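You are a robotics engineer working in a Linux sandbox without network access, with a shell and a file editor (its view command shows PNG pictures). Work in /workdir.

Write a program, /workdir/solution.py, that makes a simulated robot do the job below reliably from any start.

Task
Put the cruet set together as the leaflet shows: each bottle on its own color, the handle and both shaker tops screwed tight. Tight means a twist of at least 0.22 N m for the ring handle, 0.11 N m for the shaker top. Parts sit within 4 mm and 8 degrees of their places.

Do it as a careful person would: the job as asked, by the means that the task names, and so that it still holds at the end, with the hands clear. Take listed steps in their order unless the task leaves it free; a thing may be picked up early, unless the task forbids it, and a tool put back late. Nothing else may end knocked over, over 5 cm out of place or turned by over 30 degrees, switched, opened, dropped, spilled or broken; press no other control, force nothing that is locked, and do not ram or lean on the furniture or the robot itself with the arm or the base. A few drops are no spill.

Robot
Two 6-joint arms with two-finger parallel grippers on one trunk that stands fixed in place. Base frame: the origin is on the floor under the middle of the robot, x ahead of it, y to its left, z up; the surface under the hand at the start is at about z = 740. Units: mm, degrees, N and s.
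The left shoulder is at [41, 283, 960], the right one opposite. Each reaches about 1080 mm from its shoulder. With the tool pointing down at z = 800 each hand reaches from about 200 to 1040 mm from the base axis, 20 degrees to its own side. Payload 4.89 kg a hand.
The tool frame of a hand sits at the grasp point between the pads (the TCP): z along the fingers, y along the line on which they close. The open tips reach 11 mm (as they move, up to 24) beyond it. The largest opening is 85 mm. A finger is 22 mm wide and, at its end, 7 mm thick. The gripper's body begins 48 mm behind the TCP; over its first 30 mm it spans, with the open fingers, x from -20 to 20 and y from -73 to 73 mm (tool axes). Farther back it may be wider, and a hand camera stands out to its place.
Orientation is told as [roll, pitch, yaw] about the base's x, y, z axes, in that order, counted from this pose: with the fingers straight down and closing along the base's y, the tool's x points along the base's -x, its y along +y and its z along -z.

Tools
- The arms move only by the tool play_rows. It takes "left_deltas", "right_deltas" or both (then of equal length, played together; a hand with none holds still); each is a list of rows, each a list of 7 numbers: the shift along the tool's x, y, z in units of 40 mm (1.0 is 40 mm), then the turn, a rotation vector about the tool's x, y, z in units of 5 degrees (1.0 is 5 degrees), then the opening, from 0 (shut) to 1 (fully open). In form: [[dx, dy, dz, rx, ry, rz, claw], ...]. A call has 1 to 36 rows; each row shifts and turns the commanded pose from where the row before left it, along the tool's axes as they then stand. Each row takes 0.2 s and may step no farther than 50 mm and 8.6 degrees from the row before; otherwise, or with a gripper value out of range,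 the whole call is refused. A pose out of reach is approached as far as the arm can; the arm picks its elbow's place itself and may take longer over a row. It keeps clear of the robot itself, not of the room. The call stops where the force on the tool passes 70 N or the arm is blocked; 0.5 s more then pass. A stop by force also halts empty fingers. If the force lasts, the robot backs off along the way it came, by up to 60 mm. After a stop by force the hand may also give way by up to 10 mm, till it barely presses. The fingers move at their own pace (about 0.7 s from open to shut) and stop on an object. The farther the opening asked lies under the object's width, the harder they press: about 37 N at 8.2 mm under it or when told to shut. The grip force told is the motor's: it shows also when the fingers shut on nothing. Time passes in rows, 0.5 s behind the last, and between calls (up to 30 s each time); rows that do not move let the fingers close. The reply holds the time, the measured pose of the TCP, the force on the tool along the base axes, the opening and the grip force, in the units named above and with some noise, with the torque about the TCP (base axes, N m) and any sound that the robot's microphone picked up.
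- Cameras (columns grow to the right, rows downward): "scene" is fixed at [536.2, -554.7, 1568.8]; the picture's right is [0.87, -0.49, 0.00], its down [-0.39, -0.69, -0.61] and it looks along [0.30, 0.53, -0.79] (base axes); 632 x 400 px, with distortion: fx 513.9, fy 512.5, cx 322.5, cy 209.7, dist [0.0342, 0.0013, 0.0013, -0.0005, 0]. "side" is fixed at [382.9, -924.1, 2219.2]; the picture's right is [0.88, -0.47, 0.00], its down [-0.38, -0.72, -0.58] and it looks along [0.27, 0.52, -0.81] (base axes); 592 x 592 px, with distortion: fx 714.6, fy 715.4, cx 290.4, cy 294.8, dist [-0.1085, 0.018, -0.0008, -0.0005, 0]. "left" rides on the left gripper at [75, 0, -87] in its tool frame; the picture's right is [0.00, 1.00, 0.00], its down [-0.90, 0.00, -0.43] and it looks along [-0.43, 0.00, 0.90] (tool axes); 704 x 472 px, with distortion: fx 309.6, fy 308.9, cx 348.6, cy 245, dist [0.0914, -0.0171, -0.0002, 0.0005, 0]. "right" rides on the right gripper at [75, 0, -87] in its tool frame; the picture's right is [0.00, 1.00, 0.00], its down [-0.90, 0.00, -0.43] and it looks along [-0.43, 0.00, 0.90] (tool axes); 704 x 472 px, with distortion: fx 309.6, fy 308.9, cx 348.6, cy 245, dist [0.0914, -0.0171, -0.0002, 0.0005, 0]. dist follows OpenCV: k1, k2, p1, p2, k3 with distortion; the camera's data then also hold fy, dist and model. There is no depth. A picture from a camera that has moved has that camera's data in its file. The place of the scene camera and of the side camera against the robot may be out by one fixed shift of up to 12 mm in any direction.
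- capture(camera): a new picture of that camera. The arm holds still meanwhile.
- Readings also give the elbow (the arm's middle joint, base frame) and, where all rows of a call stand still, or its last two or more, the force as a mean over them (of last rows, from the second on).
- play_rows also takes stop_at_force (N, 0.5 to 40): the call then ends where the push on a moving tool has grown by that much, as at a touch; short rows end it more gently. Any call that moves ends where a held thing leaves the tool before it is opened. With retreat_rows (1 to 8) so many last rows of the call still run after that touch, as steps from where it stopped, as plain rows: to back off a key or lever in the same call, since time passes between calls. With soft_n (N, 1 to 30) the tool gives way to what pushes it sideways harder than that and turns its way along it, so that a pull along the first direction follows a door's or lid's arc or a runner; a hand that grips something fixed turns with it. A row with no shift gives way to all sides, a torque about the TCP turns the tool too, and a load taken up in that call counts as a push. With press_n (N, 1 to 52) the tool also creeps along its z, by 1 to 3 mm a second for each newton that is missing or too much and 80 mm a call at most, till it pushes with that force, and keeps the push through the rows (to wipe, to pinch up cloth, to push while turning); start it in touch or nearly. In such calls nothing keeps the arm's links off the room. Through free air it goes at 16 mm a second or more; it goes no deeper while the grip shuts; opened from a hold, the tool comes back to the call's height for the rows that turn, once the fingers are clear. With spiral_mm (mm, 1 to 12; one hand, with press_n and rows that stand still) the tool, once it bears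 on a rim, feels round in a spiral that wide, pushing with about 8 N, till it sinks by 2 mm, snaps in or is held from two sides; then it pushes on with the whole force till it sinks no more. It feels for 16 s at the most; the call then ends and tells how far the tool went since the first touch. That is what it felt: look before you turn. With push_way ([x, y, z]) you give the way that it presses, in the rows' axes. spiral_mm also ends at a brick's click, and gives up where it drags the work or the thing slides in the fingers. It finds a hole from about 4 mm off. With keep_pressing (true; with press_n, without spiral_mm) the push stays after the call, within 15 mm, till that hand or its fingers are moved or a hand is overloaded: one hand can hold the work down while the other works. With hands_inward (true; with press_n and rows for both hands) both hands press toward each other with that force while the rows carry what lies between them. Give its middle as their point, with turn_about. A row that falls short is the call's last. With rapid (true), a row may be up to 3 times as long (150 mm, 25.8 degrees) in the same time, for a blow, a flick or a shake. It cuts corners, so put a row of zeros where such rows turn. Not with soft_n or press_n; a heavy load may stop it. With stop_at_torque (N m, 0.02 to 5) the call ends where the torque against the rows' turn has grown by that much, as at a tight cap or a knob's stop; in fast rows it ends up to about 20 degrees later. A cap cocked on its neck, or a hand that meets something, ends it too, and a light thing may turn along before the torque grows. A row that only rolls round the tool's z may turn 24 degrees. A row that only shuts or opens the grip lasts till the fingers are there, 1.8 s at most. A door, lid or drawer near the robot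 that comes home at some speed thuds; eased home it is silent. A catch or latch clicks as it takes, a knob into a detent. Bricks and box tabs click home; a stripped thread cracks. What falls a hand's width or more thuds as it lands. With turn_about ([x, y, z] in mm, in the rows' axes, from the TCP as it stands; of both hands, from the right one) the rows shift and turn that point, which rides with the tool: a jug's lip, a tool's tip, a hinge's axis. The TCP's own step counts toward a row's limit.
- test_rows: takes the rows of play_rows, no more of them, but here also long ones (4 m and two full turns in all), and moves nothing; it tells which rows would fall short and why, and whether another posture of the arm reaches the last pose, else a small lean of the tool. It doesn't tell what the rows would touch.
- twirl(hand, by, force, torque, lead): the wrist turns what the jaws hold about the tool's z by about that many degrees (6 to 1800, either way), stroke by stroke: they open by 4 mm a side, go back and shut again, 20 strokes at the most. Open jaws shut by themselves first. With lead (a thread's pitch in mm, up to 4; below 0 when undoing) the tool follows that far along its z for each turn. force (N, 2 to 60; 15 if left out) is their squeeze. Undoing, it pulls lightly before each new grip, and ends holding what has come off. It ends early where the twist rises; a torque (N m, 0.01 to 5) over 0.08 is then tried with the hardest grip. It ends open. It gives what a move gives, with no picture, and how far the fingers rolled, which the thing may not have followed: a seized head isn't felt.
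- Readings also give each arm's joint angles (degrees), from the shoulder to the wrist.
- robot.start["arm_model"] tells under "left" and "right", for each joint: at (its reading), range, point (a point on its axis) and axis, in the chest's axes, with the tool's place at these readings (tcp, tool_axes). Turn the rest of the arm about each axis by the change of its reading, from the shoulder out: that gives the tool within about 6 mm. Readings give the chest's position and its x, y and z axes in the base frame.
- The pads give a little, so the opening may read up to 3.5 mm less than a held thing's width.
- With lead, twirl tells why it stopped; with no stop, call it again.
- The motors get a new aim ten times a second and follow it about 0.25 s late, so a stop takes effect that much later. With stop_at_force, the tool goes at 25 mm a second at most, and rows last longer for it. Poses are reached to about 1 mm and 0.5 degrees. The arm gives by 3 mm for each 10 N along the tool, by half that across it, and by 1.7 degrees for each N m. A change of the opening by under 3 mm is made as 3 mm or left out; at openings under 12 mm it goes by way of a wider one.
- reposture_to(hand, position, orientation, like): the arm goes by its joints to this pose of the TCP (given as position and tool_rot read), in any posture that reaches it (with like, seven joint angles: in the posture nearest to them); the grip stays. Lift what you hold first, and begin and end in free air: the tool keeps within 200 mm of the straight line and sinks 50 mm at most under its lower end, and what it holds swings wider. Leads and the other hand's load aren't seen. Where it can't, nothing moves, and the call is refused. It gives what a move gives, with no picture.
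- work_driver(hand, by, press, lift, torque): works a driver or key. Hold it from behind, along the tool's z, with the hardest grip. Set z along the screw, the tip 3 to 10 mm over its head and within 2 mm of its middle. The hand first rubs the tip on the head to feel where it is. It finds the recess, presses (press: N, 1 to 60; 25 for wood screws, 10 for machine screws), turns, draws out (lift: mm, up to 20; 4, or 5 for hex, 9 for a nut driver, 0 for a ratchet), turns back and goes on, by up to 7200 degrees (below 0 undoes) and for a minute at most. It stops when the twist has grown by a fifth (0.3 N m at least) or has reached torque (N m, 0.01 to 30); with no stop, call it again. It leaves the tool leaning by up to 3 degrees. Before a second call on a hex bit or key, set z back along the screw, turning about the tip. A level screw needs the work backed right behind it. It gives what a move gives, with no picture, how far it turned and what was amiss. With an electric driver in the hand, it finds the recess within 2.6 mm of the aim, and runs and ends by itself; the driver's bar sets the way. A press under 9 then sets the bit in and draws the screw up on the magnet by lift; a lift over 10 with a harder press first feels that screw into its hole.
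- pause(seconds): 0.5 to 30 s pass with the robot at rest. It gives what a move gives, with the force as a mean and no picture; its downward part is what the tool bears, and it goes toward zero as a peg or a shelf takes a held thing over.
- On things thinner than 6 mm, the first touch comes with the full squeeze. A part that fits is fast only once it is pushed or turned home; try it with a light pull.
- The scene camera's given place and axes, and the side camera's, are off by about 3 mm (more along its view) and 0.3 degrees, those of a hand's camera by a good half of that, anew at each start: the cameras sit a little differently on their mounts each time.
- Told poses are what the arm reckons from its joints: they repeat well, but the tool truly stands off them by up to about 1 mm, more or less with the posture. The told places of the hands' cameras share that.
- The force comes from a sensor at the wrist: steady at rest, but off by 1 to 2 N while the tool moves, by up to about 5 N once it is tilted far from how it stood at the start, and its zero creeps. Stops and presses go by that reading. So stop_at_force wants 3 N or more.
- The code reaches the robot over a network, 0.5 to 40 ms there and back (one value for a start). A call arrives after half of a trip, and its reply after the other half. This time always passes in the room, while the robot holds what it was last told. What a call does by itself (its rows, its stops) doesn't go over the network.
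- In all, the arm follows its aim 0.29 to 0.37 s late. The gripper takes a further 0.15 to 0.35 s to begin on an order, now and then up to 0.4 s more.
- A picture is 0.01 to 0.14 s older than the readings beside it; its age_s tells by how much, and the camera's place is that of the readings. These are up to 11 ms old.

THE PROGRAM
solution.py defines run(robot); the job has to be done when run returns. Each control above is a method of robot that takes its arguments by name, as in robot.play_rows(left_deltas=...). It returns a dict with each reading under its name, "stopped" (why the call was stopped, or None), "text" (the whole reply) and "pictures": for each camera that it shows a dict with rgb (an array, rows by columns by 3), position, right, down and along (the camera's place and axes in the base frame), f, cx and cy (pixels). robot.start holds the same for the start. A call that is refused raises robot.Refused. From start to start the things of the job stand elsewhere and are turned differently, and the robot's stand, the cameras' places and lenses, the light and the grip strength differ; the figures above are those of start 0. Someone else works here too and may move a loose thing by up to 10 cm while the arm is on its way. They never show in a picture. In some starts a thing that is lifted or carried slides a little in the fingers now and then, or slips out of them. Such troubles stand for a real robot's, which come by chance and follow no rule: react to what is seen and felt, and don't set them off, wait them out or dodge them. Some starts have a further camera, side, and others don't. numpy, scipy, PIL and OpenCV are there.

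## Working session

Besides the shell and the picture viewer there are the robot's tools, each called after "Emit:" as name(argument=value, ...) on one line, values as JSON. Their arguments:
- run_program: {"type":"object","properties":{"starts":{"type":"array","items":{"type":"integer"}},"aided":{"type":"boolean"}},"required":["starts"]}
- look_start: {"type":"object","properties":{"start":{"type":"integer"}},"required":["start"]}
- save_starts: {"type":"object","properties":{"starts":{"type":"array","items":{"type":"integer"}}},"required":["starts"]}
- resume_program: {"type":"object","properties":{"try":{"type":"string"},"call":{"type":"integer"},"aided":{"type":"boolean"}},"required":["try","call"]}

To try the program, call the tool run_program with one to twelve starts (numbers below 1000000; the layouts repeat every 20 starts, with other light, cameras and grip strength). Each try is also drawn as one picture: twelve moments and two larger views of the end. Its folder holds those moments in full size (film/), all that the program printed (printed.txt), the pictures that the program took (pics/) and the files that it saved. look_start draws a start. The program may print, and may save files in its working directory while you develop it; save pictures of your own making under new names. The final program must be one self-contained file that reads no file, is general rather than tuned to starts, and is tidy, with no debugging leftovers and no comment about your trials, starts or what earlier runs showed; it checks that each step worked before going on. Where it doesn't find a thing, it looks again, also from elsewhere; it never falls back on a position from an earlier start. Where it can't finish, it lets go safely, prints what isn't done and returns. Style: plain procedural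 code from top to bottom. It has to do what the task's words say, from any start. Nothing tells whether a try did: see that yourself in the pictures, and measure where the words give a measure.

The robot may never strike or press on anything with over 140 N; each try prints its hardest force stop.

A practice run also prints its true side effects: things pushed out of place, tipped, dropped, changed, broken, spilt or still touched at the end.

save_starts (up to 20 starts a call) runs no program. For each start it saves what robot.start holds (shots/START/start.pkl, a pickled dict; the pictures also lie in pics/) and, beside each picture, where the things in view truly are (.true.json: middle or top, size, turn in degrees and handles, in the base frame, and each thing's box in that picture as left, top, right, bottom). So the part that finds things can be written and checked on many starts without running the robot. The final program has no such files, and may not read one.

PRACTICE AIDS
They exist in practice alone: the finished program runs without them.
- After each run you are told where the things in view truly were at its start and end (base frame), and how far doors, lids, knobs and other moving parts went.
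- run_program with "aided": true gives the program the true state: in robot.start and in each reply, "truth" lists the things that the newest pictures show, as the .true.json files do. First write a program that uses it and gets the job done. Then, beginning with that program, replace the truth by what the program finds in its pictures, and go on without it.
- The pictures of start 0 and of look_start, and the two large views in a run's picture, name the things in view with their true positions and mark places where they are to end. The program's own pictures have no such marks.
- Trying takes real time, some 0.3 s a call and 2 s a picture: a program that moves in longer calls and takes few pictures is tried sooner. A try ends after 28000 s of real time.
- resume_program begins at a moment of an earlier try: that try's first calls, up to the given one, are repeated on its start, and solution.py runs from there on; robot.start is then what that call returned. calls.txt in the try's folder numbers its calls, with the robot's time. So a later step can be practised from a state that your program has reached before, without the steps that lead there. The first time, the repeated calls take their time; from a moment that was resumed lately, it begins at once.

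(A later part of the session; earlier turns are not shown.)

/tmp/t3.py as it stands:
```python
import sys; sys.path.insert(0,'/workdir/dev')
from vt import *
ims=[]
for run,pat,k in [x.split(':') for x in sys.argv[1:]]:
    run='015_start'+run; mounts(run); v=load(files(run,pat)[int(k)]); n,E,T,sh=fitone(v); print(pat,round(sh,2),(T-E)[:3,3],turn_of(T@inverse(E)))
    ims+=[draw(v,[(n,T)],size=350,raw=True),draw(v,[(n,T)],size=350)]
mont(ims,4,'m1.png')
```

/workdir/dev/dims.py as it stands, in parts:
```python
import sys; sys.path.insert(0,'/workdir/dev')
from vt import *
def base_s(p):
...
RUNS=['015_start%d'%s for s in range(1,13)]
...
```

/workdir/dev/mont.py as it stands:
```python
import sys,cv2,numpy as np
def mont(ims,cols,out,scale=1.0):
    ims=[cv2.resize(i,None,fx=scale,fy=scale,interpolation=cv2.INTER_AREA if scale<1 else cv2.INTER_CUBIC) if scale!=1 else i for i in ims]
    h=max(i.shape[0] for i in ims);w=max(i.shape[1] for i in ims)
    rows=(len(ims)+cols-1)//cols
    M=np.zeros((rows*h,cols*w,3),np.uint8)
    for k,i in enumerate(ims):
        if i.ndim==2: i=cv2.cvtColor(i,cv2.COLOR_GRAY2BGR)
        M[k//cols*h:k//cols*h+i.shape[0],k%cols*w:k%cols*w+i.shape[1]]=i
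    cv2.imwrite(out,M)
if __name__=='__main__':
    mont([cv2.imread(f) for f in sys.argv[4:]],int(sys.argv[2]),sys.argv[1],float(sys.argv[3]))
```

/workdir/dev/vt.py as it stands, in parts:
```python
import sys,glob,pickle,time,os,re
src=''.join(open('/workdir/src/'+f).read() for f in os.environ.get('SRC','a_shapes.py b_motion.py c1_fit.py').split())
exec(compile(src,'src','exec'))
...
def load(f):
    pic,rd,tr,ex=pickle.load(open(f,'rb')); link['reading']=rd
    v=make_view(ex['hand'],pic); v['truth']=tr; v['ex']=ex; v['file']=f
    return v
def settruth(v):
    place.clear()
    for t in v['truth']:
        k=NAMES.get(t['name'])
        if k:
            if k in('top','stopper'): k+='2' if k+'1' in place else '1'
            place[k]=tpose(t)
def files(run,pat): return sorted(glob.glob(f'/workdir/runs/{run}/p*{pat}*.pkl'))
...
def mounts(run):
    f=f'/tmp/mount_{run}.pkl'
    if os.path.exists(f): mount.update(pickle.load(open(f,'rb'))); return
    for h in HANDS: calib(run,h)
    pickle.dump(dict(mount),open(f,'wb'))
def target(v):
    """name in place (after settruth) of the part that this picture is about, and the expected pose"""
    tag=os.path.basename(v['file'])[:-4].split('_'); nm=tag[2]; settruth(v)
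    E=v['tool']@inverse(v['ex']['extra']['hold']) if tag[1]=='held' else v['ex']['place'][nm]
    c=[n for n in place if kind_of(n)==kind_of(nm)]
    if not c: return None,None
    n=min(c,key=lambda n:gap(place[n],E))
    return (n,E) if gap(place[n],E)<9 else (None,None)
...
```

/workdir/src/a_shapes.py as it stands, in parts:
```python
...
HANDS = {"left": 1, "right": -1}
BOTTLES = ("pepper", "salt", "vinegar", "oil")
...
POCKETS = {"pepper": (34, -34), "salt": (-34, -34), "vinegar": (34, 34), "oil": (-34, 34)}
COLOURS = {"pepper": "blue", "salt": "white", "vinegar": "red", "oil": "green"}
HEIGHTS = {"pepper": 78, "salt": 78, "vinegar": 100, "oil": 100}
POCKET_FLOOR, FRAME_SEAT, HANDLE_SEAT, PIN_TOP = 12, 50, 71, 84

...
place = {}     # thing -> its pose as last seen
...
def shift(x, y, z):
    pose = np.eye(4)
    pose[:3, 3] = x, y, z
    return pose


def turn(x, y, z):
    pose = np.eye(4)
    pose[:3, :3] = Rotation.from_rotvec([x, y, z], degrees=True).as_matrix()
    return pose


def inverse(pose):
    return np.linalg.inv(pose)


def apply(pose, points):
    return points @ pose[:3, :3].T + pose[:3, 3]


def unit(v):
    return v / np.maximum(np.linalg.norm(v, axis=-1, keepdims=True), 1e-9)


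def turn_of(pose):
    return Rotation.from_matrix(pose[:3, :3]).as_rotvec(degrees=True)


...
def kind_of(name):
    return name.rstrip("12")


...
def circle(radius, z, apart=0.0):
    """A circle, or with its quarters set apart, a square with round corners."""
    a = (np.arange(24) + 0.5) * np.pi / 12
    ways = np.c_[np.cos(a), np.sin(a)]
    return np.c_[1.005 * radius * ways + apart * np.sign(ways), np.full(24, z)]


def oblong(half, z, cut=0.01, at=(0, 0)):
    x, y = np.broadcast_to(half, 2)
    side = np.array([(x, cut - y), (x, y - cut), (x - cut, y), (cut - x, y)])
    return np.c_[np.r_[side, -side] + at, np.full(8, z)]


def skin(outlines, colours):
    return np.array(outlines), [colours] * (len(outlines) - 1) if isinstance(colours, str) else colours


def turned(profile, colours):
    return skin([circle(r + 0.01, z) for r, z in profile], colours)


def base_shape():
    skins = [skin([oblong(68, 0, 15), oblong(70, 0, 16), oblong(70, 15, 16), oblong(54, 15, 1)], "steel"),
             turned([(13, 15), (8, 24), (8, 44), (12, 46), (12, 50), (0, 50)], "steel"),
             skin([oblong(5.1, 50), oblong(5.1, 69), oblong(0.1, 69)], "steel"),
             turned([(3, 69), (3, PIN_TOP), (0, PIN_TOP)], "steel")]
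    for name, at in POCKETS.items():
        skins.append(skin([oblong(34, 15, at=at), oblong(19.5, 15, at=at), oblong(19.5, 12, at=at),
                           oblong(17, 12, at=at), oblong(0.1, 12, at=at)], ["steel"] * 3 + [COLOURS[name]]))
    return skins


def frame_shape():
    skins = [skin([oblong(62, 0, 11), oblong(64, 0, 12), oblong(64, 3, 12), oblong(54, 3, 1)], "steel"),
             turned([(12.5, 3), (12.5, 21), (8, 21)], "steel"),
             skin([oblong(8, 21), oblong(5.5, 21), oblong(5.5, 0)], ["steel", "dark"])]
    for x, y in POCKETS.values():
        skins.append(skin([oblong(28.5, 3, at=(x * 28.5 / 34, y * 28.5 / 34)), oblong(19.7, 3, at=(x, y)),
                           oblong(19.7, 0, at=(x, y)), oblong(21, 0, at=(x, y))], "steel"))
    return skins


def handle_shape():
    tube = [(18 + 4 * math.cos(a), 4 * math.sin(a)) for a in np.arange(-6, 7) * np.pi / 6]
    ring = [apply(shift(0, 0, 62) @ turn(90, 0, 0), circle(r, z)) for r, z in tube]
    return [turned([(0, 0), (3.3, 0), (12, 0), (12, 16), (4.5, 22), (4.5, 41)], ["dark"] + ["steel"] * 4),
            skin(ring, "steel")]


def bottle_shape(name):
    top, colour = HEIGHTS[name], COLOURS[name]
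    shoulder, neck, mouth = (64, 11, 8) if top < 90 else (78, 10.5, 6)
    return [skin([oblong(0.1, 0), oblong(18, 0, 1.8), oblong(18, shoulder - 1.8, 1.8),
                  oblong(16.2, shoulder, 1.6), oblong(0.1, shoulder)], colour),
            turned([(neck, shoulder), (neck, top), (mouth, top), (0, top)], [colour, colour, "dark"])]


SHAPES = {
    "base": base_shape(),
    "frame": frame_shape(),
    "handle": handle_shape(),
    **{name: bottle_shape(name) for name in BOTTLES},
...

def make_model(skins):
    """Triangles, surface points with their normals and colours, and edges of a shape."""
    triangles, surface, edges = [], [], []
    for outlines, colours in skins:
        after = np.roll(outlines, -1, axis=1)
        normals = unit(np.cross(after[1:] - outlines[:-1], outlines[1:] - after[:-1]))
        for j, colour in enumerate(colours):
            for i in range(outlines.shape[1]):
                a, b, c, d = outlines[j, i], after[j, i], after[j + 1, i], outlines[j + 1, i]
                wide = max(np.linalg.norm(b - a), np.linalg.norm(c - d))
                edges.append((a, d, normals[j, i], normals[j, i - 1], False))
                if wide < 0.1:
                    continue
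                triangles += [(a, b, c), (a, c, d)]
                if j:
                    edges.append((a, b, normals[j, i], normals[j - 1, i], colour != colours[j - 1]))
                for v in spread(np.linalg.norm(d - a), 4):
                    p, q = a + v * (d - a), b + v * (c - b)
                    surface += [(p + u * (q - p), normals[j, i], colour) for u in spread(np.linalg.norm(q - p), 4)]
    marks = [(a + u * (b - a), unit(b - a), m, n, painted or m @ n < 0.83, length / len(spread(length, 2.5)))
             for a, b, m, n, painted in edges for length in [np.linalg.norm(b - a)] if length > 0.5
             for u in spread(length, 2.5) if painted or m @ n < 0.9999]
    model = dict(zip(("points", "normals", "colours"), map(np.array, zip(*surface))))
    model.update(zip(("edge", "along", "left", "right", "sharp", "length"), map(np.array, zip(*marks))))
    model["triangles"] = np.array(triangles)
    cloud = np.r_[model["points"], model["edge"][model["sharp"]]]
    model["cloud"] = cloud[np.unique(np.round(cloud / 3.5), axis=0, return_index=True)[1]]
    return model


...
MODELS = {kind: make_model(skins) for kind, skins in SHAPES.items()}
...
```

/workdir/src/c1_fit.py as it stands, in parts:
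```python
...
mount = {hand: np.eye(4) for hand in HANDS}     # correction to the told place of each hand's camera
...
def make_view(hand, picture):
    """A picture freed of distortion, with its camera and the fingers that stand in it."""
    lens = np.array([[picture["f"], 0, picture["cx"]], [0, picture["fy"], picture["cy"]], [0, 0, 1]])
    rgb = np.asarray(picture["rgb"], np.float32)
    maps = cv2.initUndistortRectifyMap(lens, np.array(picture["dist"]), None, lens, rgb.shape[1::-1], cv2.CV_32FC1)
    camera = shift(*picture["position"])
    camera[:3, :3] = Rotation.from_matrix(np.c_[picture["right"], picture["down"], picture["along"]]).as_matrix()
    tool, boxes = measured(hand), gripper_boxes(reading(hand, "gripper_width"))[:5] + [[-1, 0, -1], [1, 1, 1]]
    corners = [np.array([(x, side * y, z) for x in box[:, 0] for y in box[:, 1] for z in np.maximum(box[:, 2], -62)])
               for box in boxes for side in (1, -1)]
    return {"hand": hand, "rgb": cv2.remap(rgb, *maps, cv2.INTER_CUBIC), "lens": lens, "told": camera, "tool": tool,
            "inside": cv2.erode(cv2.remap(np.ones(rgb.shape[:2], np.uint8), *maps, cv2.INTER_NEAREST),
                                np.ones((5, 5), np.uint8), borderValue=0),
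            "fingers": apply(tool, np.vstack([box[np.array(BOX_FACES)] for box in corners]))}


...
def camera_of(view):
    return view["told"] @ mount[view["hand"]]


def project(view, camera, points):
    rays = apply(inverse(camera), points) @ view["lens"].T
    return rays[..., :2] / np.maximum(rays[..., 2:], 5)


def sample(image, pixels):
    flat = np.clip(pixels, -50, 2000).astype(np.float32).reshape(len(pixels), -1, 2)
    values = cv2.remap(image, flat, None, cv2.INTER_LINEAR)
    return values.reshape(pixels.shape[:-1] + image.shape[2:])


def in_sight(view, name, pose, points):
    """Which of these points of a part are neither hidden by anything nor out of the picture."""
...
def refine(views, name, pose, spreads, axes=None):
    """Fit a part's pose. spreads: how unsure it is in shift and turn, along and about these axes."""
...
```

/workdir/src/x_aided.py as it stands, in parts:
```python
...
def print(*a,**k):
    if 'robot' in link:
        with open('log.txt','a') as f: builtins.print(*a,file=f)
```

```bash
cd /workdir/dev; export OMP_NUM_THREADS=1; python3 - <<'E'
import json
d=json.load(open('dims.json')); d['base'].update(half=70.0003,top=16.0003,padz=11.3,cut=16.0003,pk=19.4,pad=17.0003); json.dump(d,open('dims.json','w'))
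E
rm -f /tmp/mount_*; python3 - <<'E'
from dims import *
M=[]
for run in RUNS:
    mounts(run); M+=[np.r_[m[:3,3],turn_of(m)] for m in mount.values()]
print(np.mean(M,0),np.std(M,0))
E
python3 dims.py frame shaker top > /tmp/o1 & python3 dims.py handle cruet stopper > /tmp/o2; wait; cat /tmp/o1 /tmp/o2
```

```text
[ 0.43 -0.3   0.35  0.05  0.03  0.  ] [0.88 1.23 1.93 0.15 0.13 0.09]
frame 22 share 0.638 held mean [-0.3   0.17  0.07 -0.03  0.05 -0.01] sd [0.48 0.48 0.33 0.11 0.17 0.43] 
   {'t': 3.42, 'half': 63.62, 'cut': 11.73, 'hub': 12.1, 'hz': 20.42, 'hole': 5.62, 'at': 33.94, 'win': 19.56}
shaker 47 share 0.53 held mean [-0.19 -0.22 -0.05 -0.02 -0.45  0.05] sd [0.58 0.61 0.26 0.18 0.43 0.52] 
   {'half': 17.77, 'rr': 2.27, 'sh': 65.0, 'n': 10.67, 'nz': 75.71, 'n2': 9.62, 'top': 77.0, 'm': 7.95, 'mz': 77.12}
top 46 share 0.545 held mean [ 0.09 -0.16  0.01 -0.01  0.26  0.  ] sd [0.62 0.59 0.16 0.03 0.28 0.04] 
   {'r': 14.45, 'z1': 15.6, 'r2': 9.07, 'z2': 20.95}
handle 48 share 0.352 held mean [ 0.14  0.12 -0.01 -0.05  0.14  0.03] sd [0.5  0.38 0.1  0.09 0.36 0.64] 
   {'R': 16.3, 'r': 3.73, 'rz': 62.25, 'hole': 3.2, 'sr': 11.91, 'sz': 16.07, 'st': 5.24, 'cz': 21.91}
cruet 44 share 0.499 held mean [-0.21 -0.27 -0.11 -0.08 -0.39 -0.09] sd [0.44 0.67 0.14 0.25 0.49 0.6 ] 
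   {'half': 17.61, 'rr': 1.61, 'sh': 80.53, 'n': 10.45, 'top': 99.17, 'm': 5.81}
stopper 46 share 0.442 held mean [ 0.01  0.07 -0.   -0.01 -0.02 -0.01] sd [0.6  0.36 0.12 0.08 0.15 0.11] 
   {'c': 5.23, 'f0': 14.62, 'f': 10.25, 'f1': 16.8, 'w': 20.94, 'h': 10.41, 'h0': 24.55, 'h1': 35.43, 'd': 4.57, 'dz': 40.51}
```

```bash
cd /workdir/dev; export OMP_NUM_THREADS=1; python3 - <<'E'
import json
d=json.load(open('dims.json')); d['base'].update(top=17.0003,padz=12.0003,kz=50.0003,pz=67.2,pinz=84.5,cz=26.0003); json.dump(d,open('dims.json','w'))
s=open('vt.py').read()
s=s.replace("""    c=[n for n in place if kind_of(n)==kind_of(nm)]
""","""    if tag[1]=='held':
        L=inverse(v['tool'])@E; z=-L[:3,3]@L[:3,2]; L=shift(0,-(L[:3,3]+z*L[:3,2])[1],0)@L; E=v['tool']@L
    c=[n for n in place if kind_of(n)==kind_of(nm)]
""")
open('vt.py','w').write(s)
E
rm -f /tmp/mount_*; python3 - <<'E'
from dims import *
M=[]
for run in RUNS:
    mounts(run); M+=[np.r_[m[:3,3],turn_of(m)] for m in mount.values()]
print(np.mean(M,0),np.std(M,0))
E
python3 dims.py frame shaker top > /tmp/o1 & (sleep 3; python3 dims.py handle cruet stopper > /tmp/o2); wait; cat /tmp/o1 /tmp/o2; sed -i 's/^from vt import/from dims import/' /tmp/t3.py; python3 /tmp/t3.py 7:held_stopper:0 5:look_stopper:0 5:look_handle:0 5:held_handle:0 5:held_handle:1 6:look_handle:1 5:held_oil:0 5:look_pepper:0
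```

```text
[ 0.42  0.1  -0.54  0.04  0.03  0.  ] [0.9  1.29 1.93 0.16 0.13 0.1 ]
frame 22 share 0.641 held mean [-0.47  0.15 -0.15 -0.01  0.04 -0.02] sd [0.49 0.35 0.34 0.11 0.17 0.43] 
   {'t': 3.93, 'half': 63.79, 'cut': 11.77, 'hub': 12.14, 'hz': 20.99, 'hole': 5.63, 'at': 34.02, 'win': 19.63}
shaker 46 share 0.518 held mean [-0.25 -0.21 -0.07 -0.03 -0.43  0.  ] sd [0.61 0.62 0.22 0.18 0.46 0.58] 
   {'half': 17.65, 'rr': 1.37, 'sh': 65.76, 'n': 10.67, 'nz': 76.6, 'n2': 9.66, 'top': 77.93, 'm': 7.95, 'mz': 78.01}
top 46 share 0.566 held mean [ 0.08 -0.2  -0.   -0.02  0.43 -0.01] sd [0.68 0.62 0.18 0.03 0.23 0.05] 
   {'r': 14.38, 'z1': 16.3, 'r2': 9.07, 'z2': 21.85}
handle 48 share 0.367 held mean [-0.13  0.13 -0.05 -0.05 -0.01  0.09] sd [0.58 0.34 0.13 0.11 0.32 0.48] 
   {'R': 16.54, 'r': 3.74, 'rz': 62.18, 'hole': 3.13, 'sr': 11.91, 'sz': 16.36, 'st': 5.58, 'cz': 22.34}
cruet 44 share 0.506 held mean [-0.17 -0.23 -0.11 -0.13 -0.44  0.04] sd [0.62 0.71 0.18 0.33 0.55 0.56] 
   {'half': 17.57, 'rr': 1.15, 'sh': 81.5, 'n': 10.44, 'top': 99.86, 'm': 5.79}
stopper 47 share 0.432 held mean [-0.06  0.11 -0.   -0.01 -0.15 -0.02] sd [0.6  0.35 0.13 0.06 0.12 0.06] 
   {'c': 4.9, 'f0': 17.65, 'f': 10.4, 'f1': 17.88, 'w': 21.59, 'h': 10.32, 'h0': 25.18, 'h1': 36.26, 'd': 4.7, 'dz': 41.26}
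held_stopper 0.41 [0.07 0.26 0.06] [ 0.14 -0.37  0.  ]
look_stopper 0.59 [ 0.55 -0.75  0.  ] [ 0.  0. -0.]
look_handle 0.35 [1.99 0.03 0.  ] [ 0.   -0.    0.47]
held_handle 0.36 [0.71 0.81 0.53] [0.13 0.46 0.17]
held_handle 0.47 [ 0.55  0.04 -0.46] [-0.42 -0.58 -0.08]
look_handle 0.39 [-0.42  0.83  0.  ] [0.   0.   0.29]
held_oil 0.53 [0.87 0.68 0.4 ] [ 0.4  -0.71  0.05]
look_pepper 0.41 [-0.33  0.5   0.  ] [0.   0.   0.07]
```

View /workdir/dev/m1.png

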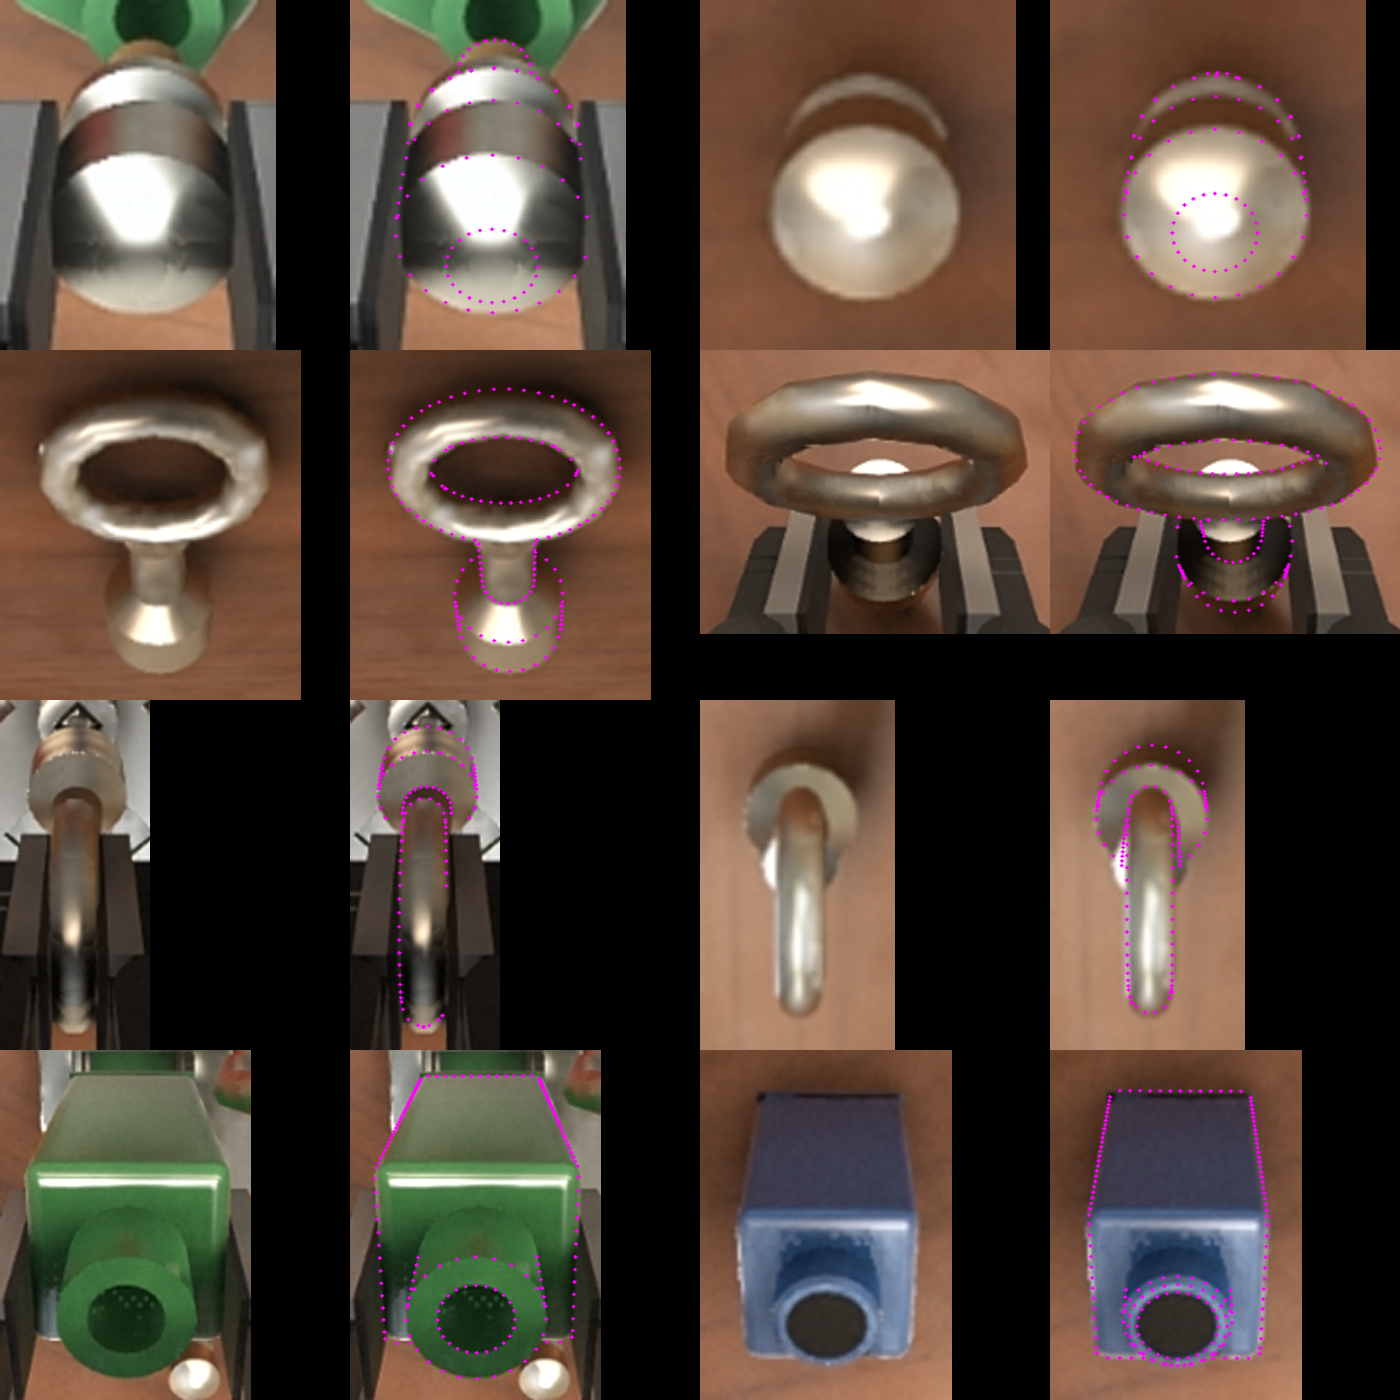

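```bash
cd /workdir/dev; cat > /tmp/t5.py <<'E'
import sys; sys.path.insert(0,'/workdir/dev')
from dims import *
for s in (3,5,6,7):
    run='015_start%d'%s; mounts(run)
    for h in HANDS:
        X={}; Y=[]
        for f in files(run,''):
            v=load(f)
            if v['hand']!=h: continue
            L=inverse(v['tool'])@v['told']; tag=os.path.basename(f)[:-4].split('_')[1]
            X.setdefault(tag,[]).append(np.r_[L[:3,3],turn_of(L)])
            if tag=='held':
                n,E=target(v)
                if n:
                    T,sh=refine([v],n,E,[1,2,1,.5,1.5,1.5 if n=='frame' else .3],v['tool']@shift(0,0,12))
                    D=inverse(v['tool']@shift(0,0,12))@T@inverse(E)@v['tool']@shift(0,0,12); Y.append(f"{n[:4]} {D[1,3]:.2f}")
        print(s,h,{k:np.std(x,0)[:3].round(2).tolist() for k,x in X.items() if k in('calib','held','look')},'\n   ',' '.join(Y))
E
python3 /tmp/t5.py
```

```text
3 left {'look': [0.19, 0.28, 0.14], 'held': [0.22, 0.29, 0.22], 'calib': [0.14, 0.28, 0.19]} 
    base 0.26 fram 0.54 hand 1.18 hand 0.84 hand 0.03 pepp -0.27 salt 1.02 oil 1.10 stop 0.94 stop 0.83 stop -0.24
3 right {'calib': [0.15, 0.11, 0.32], 'look': [0.14, 0.18, 0.07], 'held': [0.12, 0.19, 0.11]} 
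    vine 0.63 top1 0.89 top2 0.41 top2 0.40 top2 0.26
5 left {'calib': [0.3, 0.32, 0.1], 'look': [0.17, 0.11, 0.12], 'held': [0.32, 0.36, 0.16]} 
    fram 0.26 hand -0.60 hand 0.57 stop 0.87 stop 0.75
5 right {'look': [0.25, 0.14, 0.19], 'held': [0.19, 0.17, 0.15], 'calib': [0.16, 0.23, 0.27]} 
    base 0.26 pepp 0.29 salt 0.03 vine 0.32 oil 0.18 top1 -0.08 top2 0.04
6 left {'calib': [0.28, 0.27, 0.17], 'look': [0.18, 0.22, 0.07], 'held': [0.14, 0.12, 0.12]} 
    hand 0.44 hand 0.63 stop 0.90 stop 0.44 stop 0.61
6 right {'look': [0.22, 0.12, 0.23], 'held': [0.21, 0.11, 0.13], 'calib': [0.1, 0.13, 0.08]} 
    base 0.31 fram 0.45 pepp 0.14 salt 0.39 vine 0.47 oil -0.05 top1 0.22 top2 0.25 top2 0.28
7 left {'look': [0.23, 0.35, 0.26], 'held': [0.2, 0.32, 0.2], 'calib': [0.37, 0.46, 0.22]} 
    base 0.37 fram 0.04 hand 0.53 hand 0.30 pepp -0.10 salt 0.67 oil -0.19 top1 0.25 top2 -0.02 stop 0.26 stop 0.41
7 right {'calib': [0.24, 0.25, 0.06], 'look': [0.0, 0.0, 0.0], 'held': [0.0, 0.0, 0.0]} 
    vine -0.04
```

```bash
cd /workdir/src; python3 - <<'E'
s=open('a_shapes.py').read()
i=s.index('def base_shape'); j=s.index('def make_model')
s=s[:i]+'''def base_shape():
    skins = [skin([oblong(68, 0, 15), oblong(70, 0, 16), oblong(70, 17, 16), oblong(54, 17, 1)], "steel"),
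             turned([(15, 17), (13, 17), (7.5, 26), (7.5, 44), (12, 46), (12, 50), (0, 50)], "steel"),
             skin([oblong(5, 50), oblong(5, POST_TOP), oblong(0.1, POST_TOP)], "steel"),
             turned([(2.7, POST_TOP), (2.7, PIN_TOP), (0, PIN_TOP)], "steel")]
    for name, at in POCKETS.items():
        skins.append(skin([oblong(half, z, at=at) for half, z in ((34, 17), (19.4, 17), (19.4, 12), (17, 12), (0.1, 12))],
                          ["steel"] * 3 + [COLOURS[name]]))
    return skins


def frame_shape():
    skins = [skin([oblong(62, 0, 11), oblong(63.9, 0, 12), oblong(63.9, 4, 12), oblong(54, 4, 1)], "steel"),
             turned([(12.2, 4), (12.2, 21), (8, 21)], "steel"),
             skin([oblong(8, 21), oblong(5.6, 21), oblong(5.6, 0)], ["steel", "dark"])]
    for at in POCKETS.values():
        skins.append(skin([oblong(28.5, 4, at=28.5 * np.sign(at)), oblong(19.6, 4, at=at),
                           oblong(19.6, 0, at=at), oblong(21, 0, at=at)], "steel"))
    return skins


def handle_shape():
    ring = [apply(shift(0, 0, 62.2) @ turn(90, 0, 0), circle(16.5 + 3.8 * math.cos(a), 3.8 * math.sin(a)))
            for a in np.arange(-6, 8) * np.pi / 6]
    return [turned([(0, 0), (3.2, 0), (12, 0), (12, 16.3), (5.2, 22.3), (5.2, 45)], ["dark"] + ["steel"] * 4),
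            skin(ring, "steel")]


def bottle_shape(name):
    top, colour = HEIGHTS[name], COLOURS[name]
    shoulder = 65.7 if top < 90 else 81.3
    neck = [(10.7, shoulder), (10.7, 76.6), (9.7, top), (8, top)] if top < 90 else [(10.5, shoulder), (10.5, top), (5.8, top)]
    body = [circle(2.2 * math.cos(a) + 0.01, (2.2 if k < 4 else shoulder - 2.2) + 2.2 * math.sin(a), 15.6)
            for k, a in enumerate(np.radians([-90, -60, -30, 0, 0, 30, 60, 90]))]
    return [skin([circle(0, 0)] + body + [circle(0, shoulder)], colour),
            turned(neck + [(0, top)], [colour] * (len(neck) - 1) + ["dark"])]


SHAPES = {
    "base": base_shape(),
    "frame": frame_shape(),
    "handle": handle_shape(),
    **{name: bottle_shape(name) for name in BOTTLES},
    "top": [turned([(0, 0), (11.5, 0), (14.4, 0), (14.4, 16.3), (9.1, 22), (0, 22)], "steel")],
    "stopper": [turned([(0, 0), (5.2, 0), (5.2, CORK), (10.3, CORK), (10.3, 17.5), (5, 21.5), (10.35, 25.2),
                        (10.35, 36.2), (6, 39.6), (3, 40.9), (0, 41.2)], ["wood"] * 2 + ["steel"] * 8)],
    "holder": [skin([oblong((45, 22), 0), oblong((45, 22), 22), oblong(0.1, 22)], "wood")],
}


'''+s[j:]
s=s.replace("POCKET_FLOOR, FRAME_SEAT, HANDLE_SEAT, PIN_TOP = 12, 50, 71, 84","POCKET_FLOOR, FRAME_SEAT, POST_TOP, HANDLE_SEAT, PIN_TOP, CORK = 12, 50, 67, 71, 84, 14")
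open('a_shapes.py','w').write(s)
s=open('c1_fit.py').read()
s=s.replace('''    lens = np.array([[picture["f"], 0, picture["cx"]], [0, picture["fy"], picture["cy"]], [0, 0, 1]])''','''    lens = np.array([[picture["f"], 0, picture["cx"] - 0.5], [0, picture["fy"], picture["cy"] - 0.5], [0, 0, 1]])''')
open('c1_fit.py','w').write(s)
E
cd /workdir/dev; rm -f /tmp/mount_*; cat > /tmp/t6.py <<'E'
import sys; sys.path.insert(0,'/workdir/dev')
from vt import *
print({k:(len(m['edge']),len(m['triangles'])) for k,m in MODELS.items()})
C={}; L={h:[] for h in HANDS}
for s in range(1,13):
    run='015_start%d'%s; mounts(run); o=[]
    for f in files(run,'survey')[:8]:
        v=load(f); settruth(v); cam=camera_of(v)
        Lm=inverse(v['tool'])@v['told']; L[v['hand']].append(np.r_[Lm[:3,3],turn_of(Lm)])
        ch=np.log(v['rgb']+10); ch=np.stack([ch[...,0]-ch[...,1],ch[...,1]-ch[...,2],ch.mean(-1)],-1)
        g=np.mgrid[520:1000:8,-600:600:8].reshape(2,-1).T; g=np.c_[g,np.full(len(g),740)]
        px=project(v,cam,g); ok=(sample(v['inside'],px)>0)&(px[:,1]<290)
        tb=sample(ch,px[ok]); med=np.median(tb,0); o.append(med)
        C.setdefault('table',[]).append(tb-med)
        for n,T in list(place.items()):
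            m=MODELS[kind_of(n)]; P=apply(T,m['points']); N=m['normals']@T[:3,:3].T
            ok=(unit(cam[:3,3]-P)*N).sum(1)>.3
            if (sample(v['inside'],project(v,cam,P))>0).mean()<.9: continue
            ok[ok]=in_sight(v,n,T,P[ok])
            for col in set(m['colours']):
                for up in (1,0):
                    k=ok&(m['colours']==col)&((N[:,2]>.5)==up)
                    if k.any(): C.setdefault(f"{col}{'_up' if up else '_side'}"+('_'+kind_of(n) if col in('steel',) else '_pad' if n=='base' else ''),[]).append(sample(ch,project(v,cam,P[k]))-med)
    print(s,np.mean(o[:4],0),np.mean(o[4:],0))
for h in L: print(h,np.mean(L[h],0),np.std(L[h],0))
for k in sorted(C):
    x=np.vstack(C[k]); q=np.percentile(x,[10,50,90] if k!='table' else [.5,50,99.5],axis=0); print(k.ljust(20),q[:,0],q[:,1],q[:,2])
E
python3 /tmp/t6.py
```

```text
{'base': (2016, 576), 'frame': (1256, 256), 'handle': (1392, 864), 'pepper': (1424, 544), 'salt': (1424, 544), 'vinegar': (1592, 496), 'oil': (1592, 496), 'top': (360, 240), 'stopper': (720, 480), 'holder': (180, 16)}
1 [0.34 0.27 4.59] [0.38 0.31 4.58]
2 [0.34 0.29 4.75] [0.37 0.3  5.  ]
3 [0.35 0.27 4.66] [0.33 0.29 4.85]
4 [0.33 0.26 4.71] [0.36 0.27 4.66]
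5 [0.4  0.31 4.57] [0.37 0.28 4.76]
6 [0.33 0.28 4.79] [0.35 0.3  4.86]
7 [0.29 0.24 4.91] [0.34 0.28 5.02]
8 [0.34 0.26 4.82] [0.38 0.28 4.77]
9 [0.28 0.25 4.49] [0.33 0.27 4.84]
10 [0.32 0.2  4.75] [0.29 0.19 4.9 ]
11 [0.35 0.26 4.75] [0.39 0.29 4.7 ]
12 [0.3  0.23 4.83] [0.34 0.27 4.9 ]
left [ 74.95   0.03 -87.35 -19.97 -19.97  88.37] [0.3  0.3  0.17 0.07 0.08 0.07]
right [ 75.17   0.09 -86.31 -19.97 -19.98  88.37] [0.25 0.23 0.19 0.07 0.07 0.06]
blue_side            [-0.56 -0.39 -0.16] [-0.63 -0.55 -0.35] [-0.6  -0.37 -0.14]
blue_up              [-0.64 -0.49 -0.25] [-0.61 -0.5  -0.32] [-0.13  0.11  0.36]
blue_up_pad          [-0.69 -0.6  -0.45] [-0.65 -0.59 -0.44] [-0.08  0.05  0.2 ]
dark_side            [-0.3  -0.08  0.21] [-0.19  0.02  0.28] [-1.52 -0.81  0.06]
dark_up              [-0.93 -0.28  0.85] [-0.27 -0.18  0.31] [-1.3  -0.46 -0.21]
green_side           [-0.75 -0.59 -0.36] [0.13 0.24 0.29] [-0.62 -0.41 -0.21]
green_up             [-0.81 -0.63 -0.38] [-0.03  0.09  0.21] [-0.17  0.1   0.36]
green_up_pad         [-0.8  -0.71 -0.52] [-0.01  0.13  0.17] [-0.11  0.04  0.24]
red_side             [0.34 0.6  0.7 ] [-0.1  -0.02  0.06] [-0.72 -0.52 -0.27]
red_up               [0.09 0.31 0.56] [-0.21 -0.16 -0.08] [-0.19  0.08  0.34]
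red_up_pad           [0.14 0.47 0.56] [-0.2  -0.17 -0.14] [-0.12 -0.01  0.17]
steel_side_base      [-0.33 -0.14  0.06] [-0.2  -0.08  0.1 ] [-0.55 -0.2   0.52]
steel_side_frame     [-0.3  -0.22 -0.03] [-0.19 -0.13  0.  ] [-0.45  0.06  0.46]
steel_side_handle    [-0.28 -0.17  0.03] [-0.19 -0.09  0.07] [-0.55 -0.14  0.37]
steel_side_stopper   [-0.25 -0.06  0.03] [-0.17 -0.01  0.1 ] [-0.49 -0.24  0.36]
steel_side_top       [-0.1   0.05  0.1 ] [-0.05  0.09  0.17] [-0.68 -0.49 -0.18]
steel_up_base        [-0.35 -0.31 -0.26] [-0.25 -0.18 -0.14] [0.28 0.51 0.77]
steel_up_frame       [-0.35 -0.31 -0.26] [-0.26 -0.19 -0.15] [0.28 0.53 0.78]
steel_up_handle      [-0.33 -0.28 -0.18] [-0.24 -0.17 -0.09] [0.05 0.48 0.77]
steel_up_stopper     [-0.35 -0.29 -0.18] [-0.26 -0.17 -0.09] [0.13 0.54 0.84]
steel_up_top         [-0.34 -0.3  -0.2 ] [-0.24 -0.17 -0.1 ] [0.12 0.42 0.71]
table                [-0.66  0.    0.56] [-0.52  0.    0.21] [-0.77  0.    0.83]
white_side           [-0.3  -0.25 -0.2 ] [-0.21 -0.17 -0.12] [0.1  0.38 0.57]
white_up             [-0.37 -0.32 -0.25] [-0.28 -0.23 -0.18] [0.48 0.71 0.85]
white_up_pad         [-0.36 -0.33 -0.29] [-0.28 -0.24 -0.18] [0.59 0.75 0.87]
wood_side            [-0.13 -0.07  0.01] [0.04 0.1  0.16] [-0.59 -0.18  0.02]
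wood_up              [-0.24 -0.16 -0.13] [0.   0.05 0.1 ] [0.32 0.54 0.64]/tmp/t6.py:10: RuntimeWarning: invalid value encountered in log
  ch=np.log(v['rgb']+10); ch=np.stack([ch[...,0]-ch[...,1],ch[...,1]-ch[...,2],ch.mean(-1)],-1)
```

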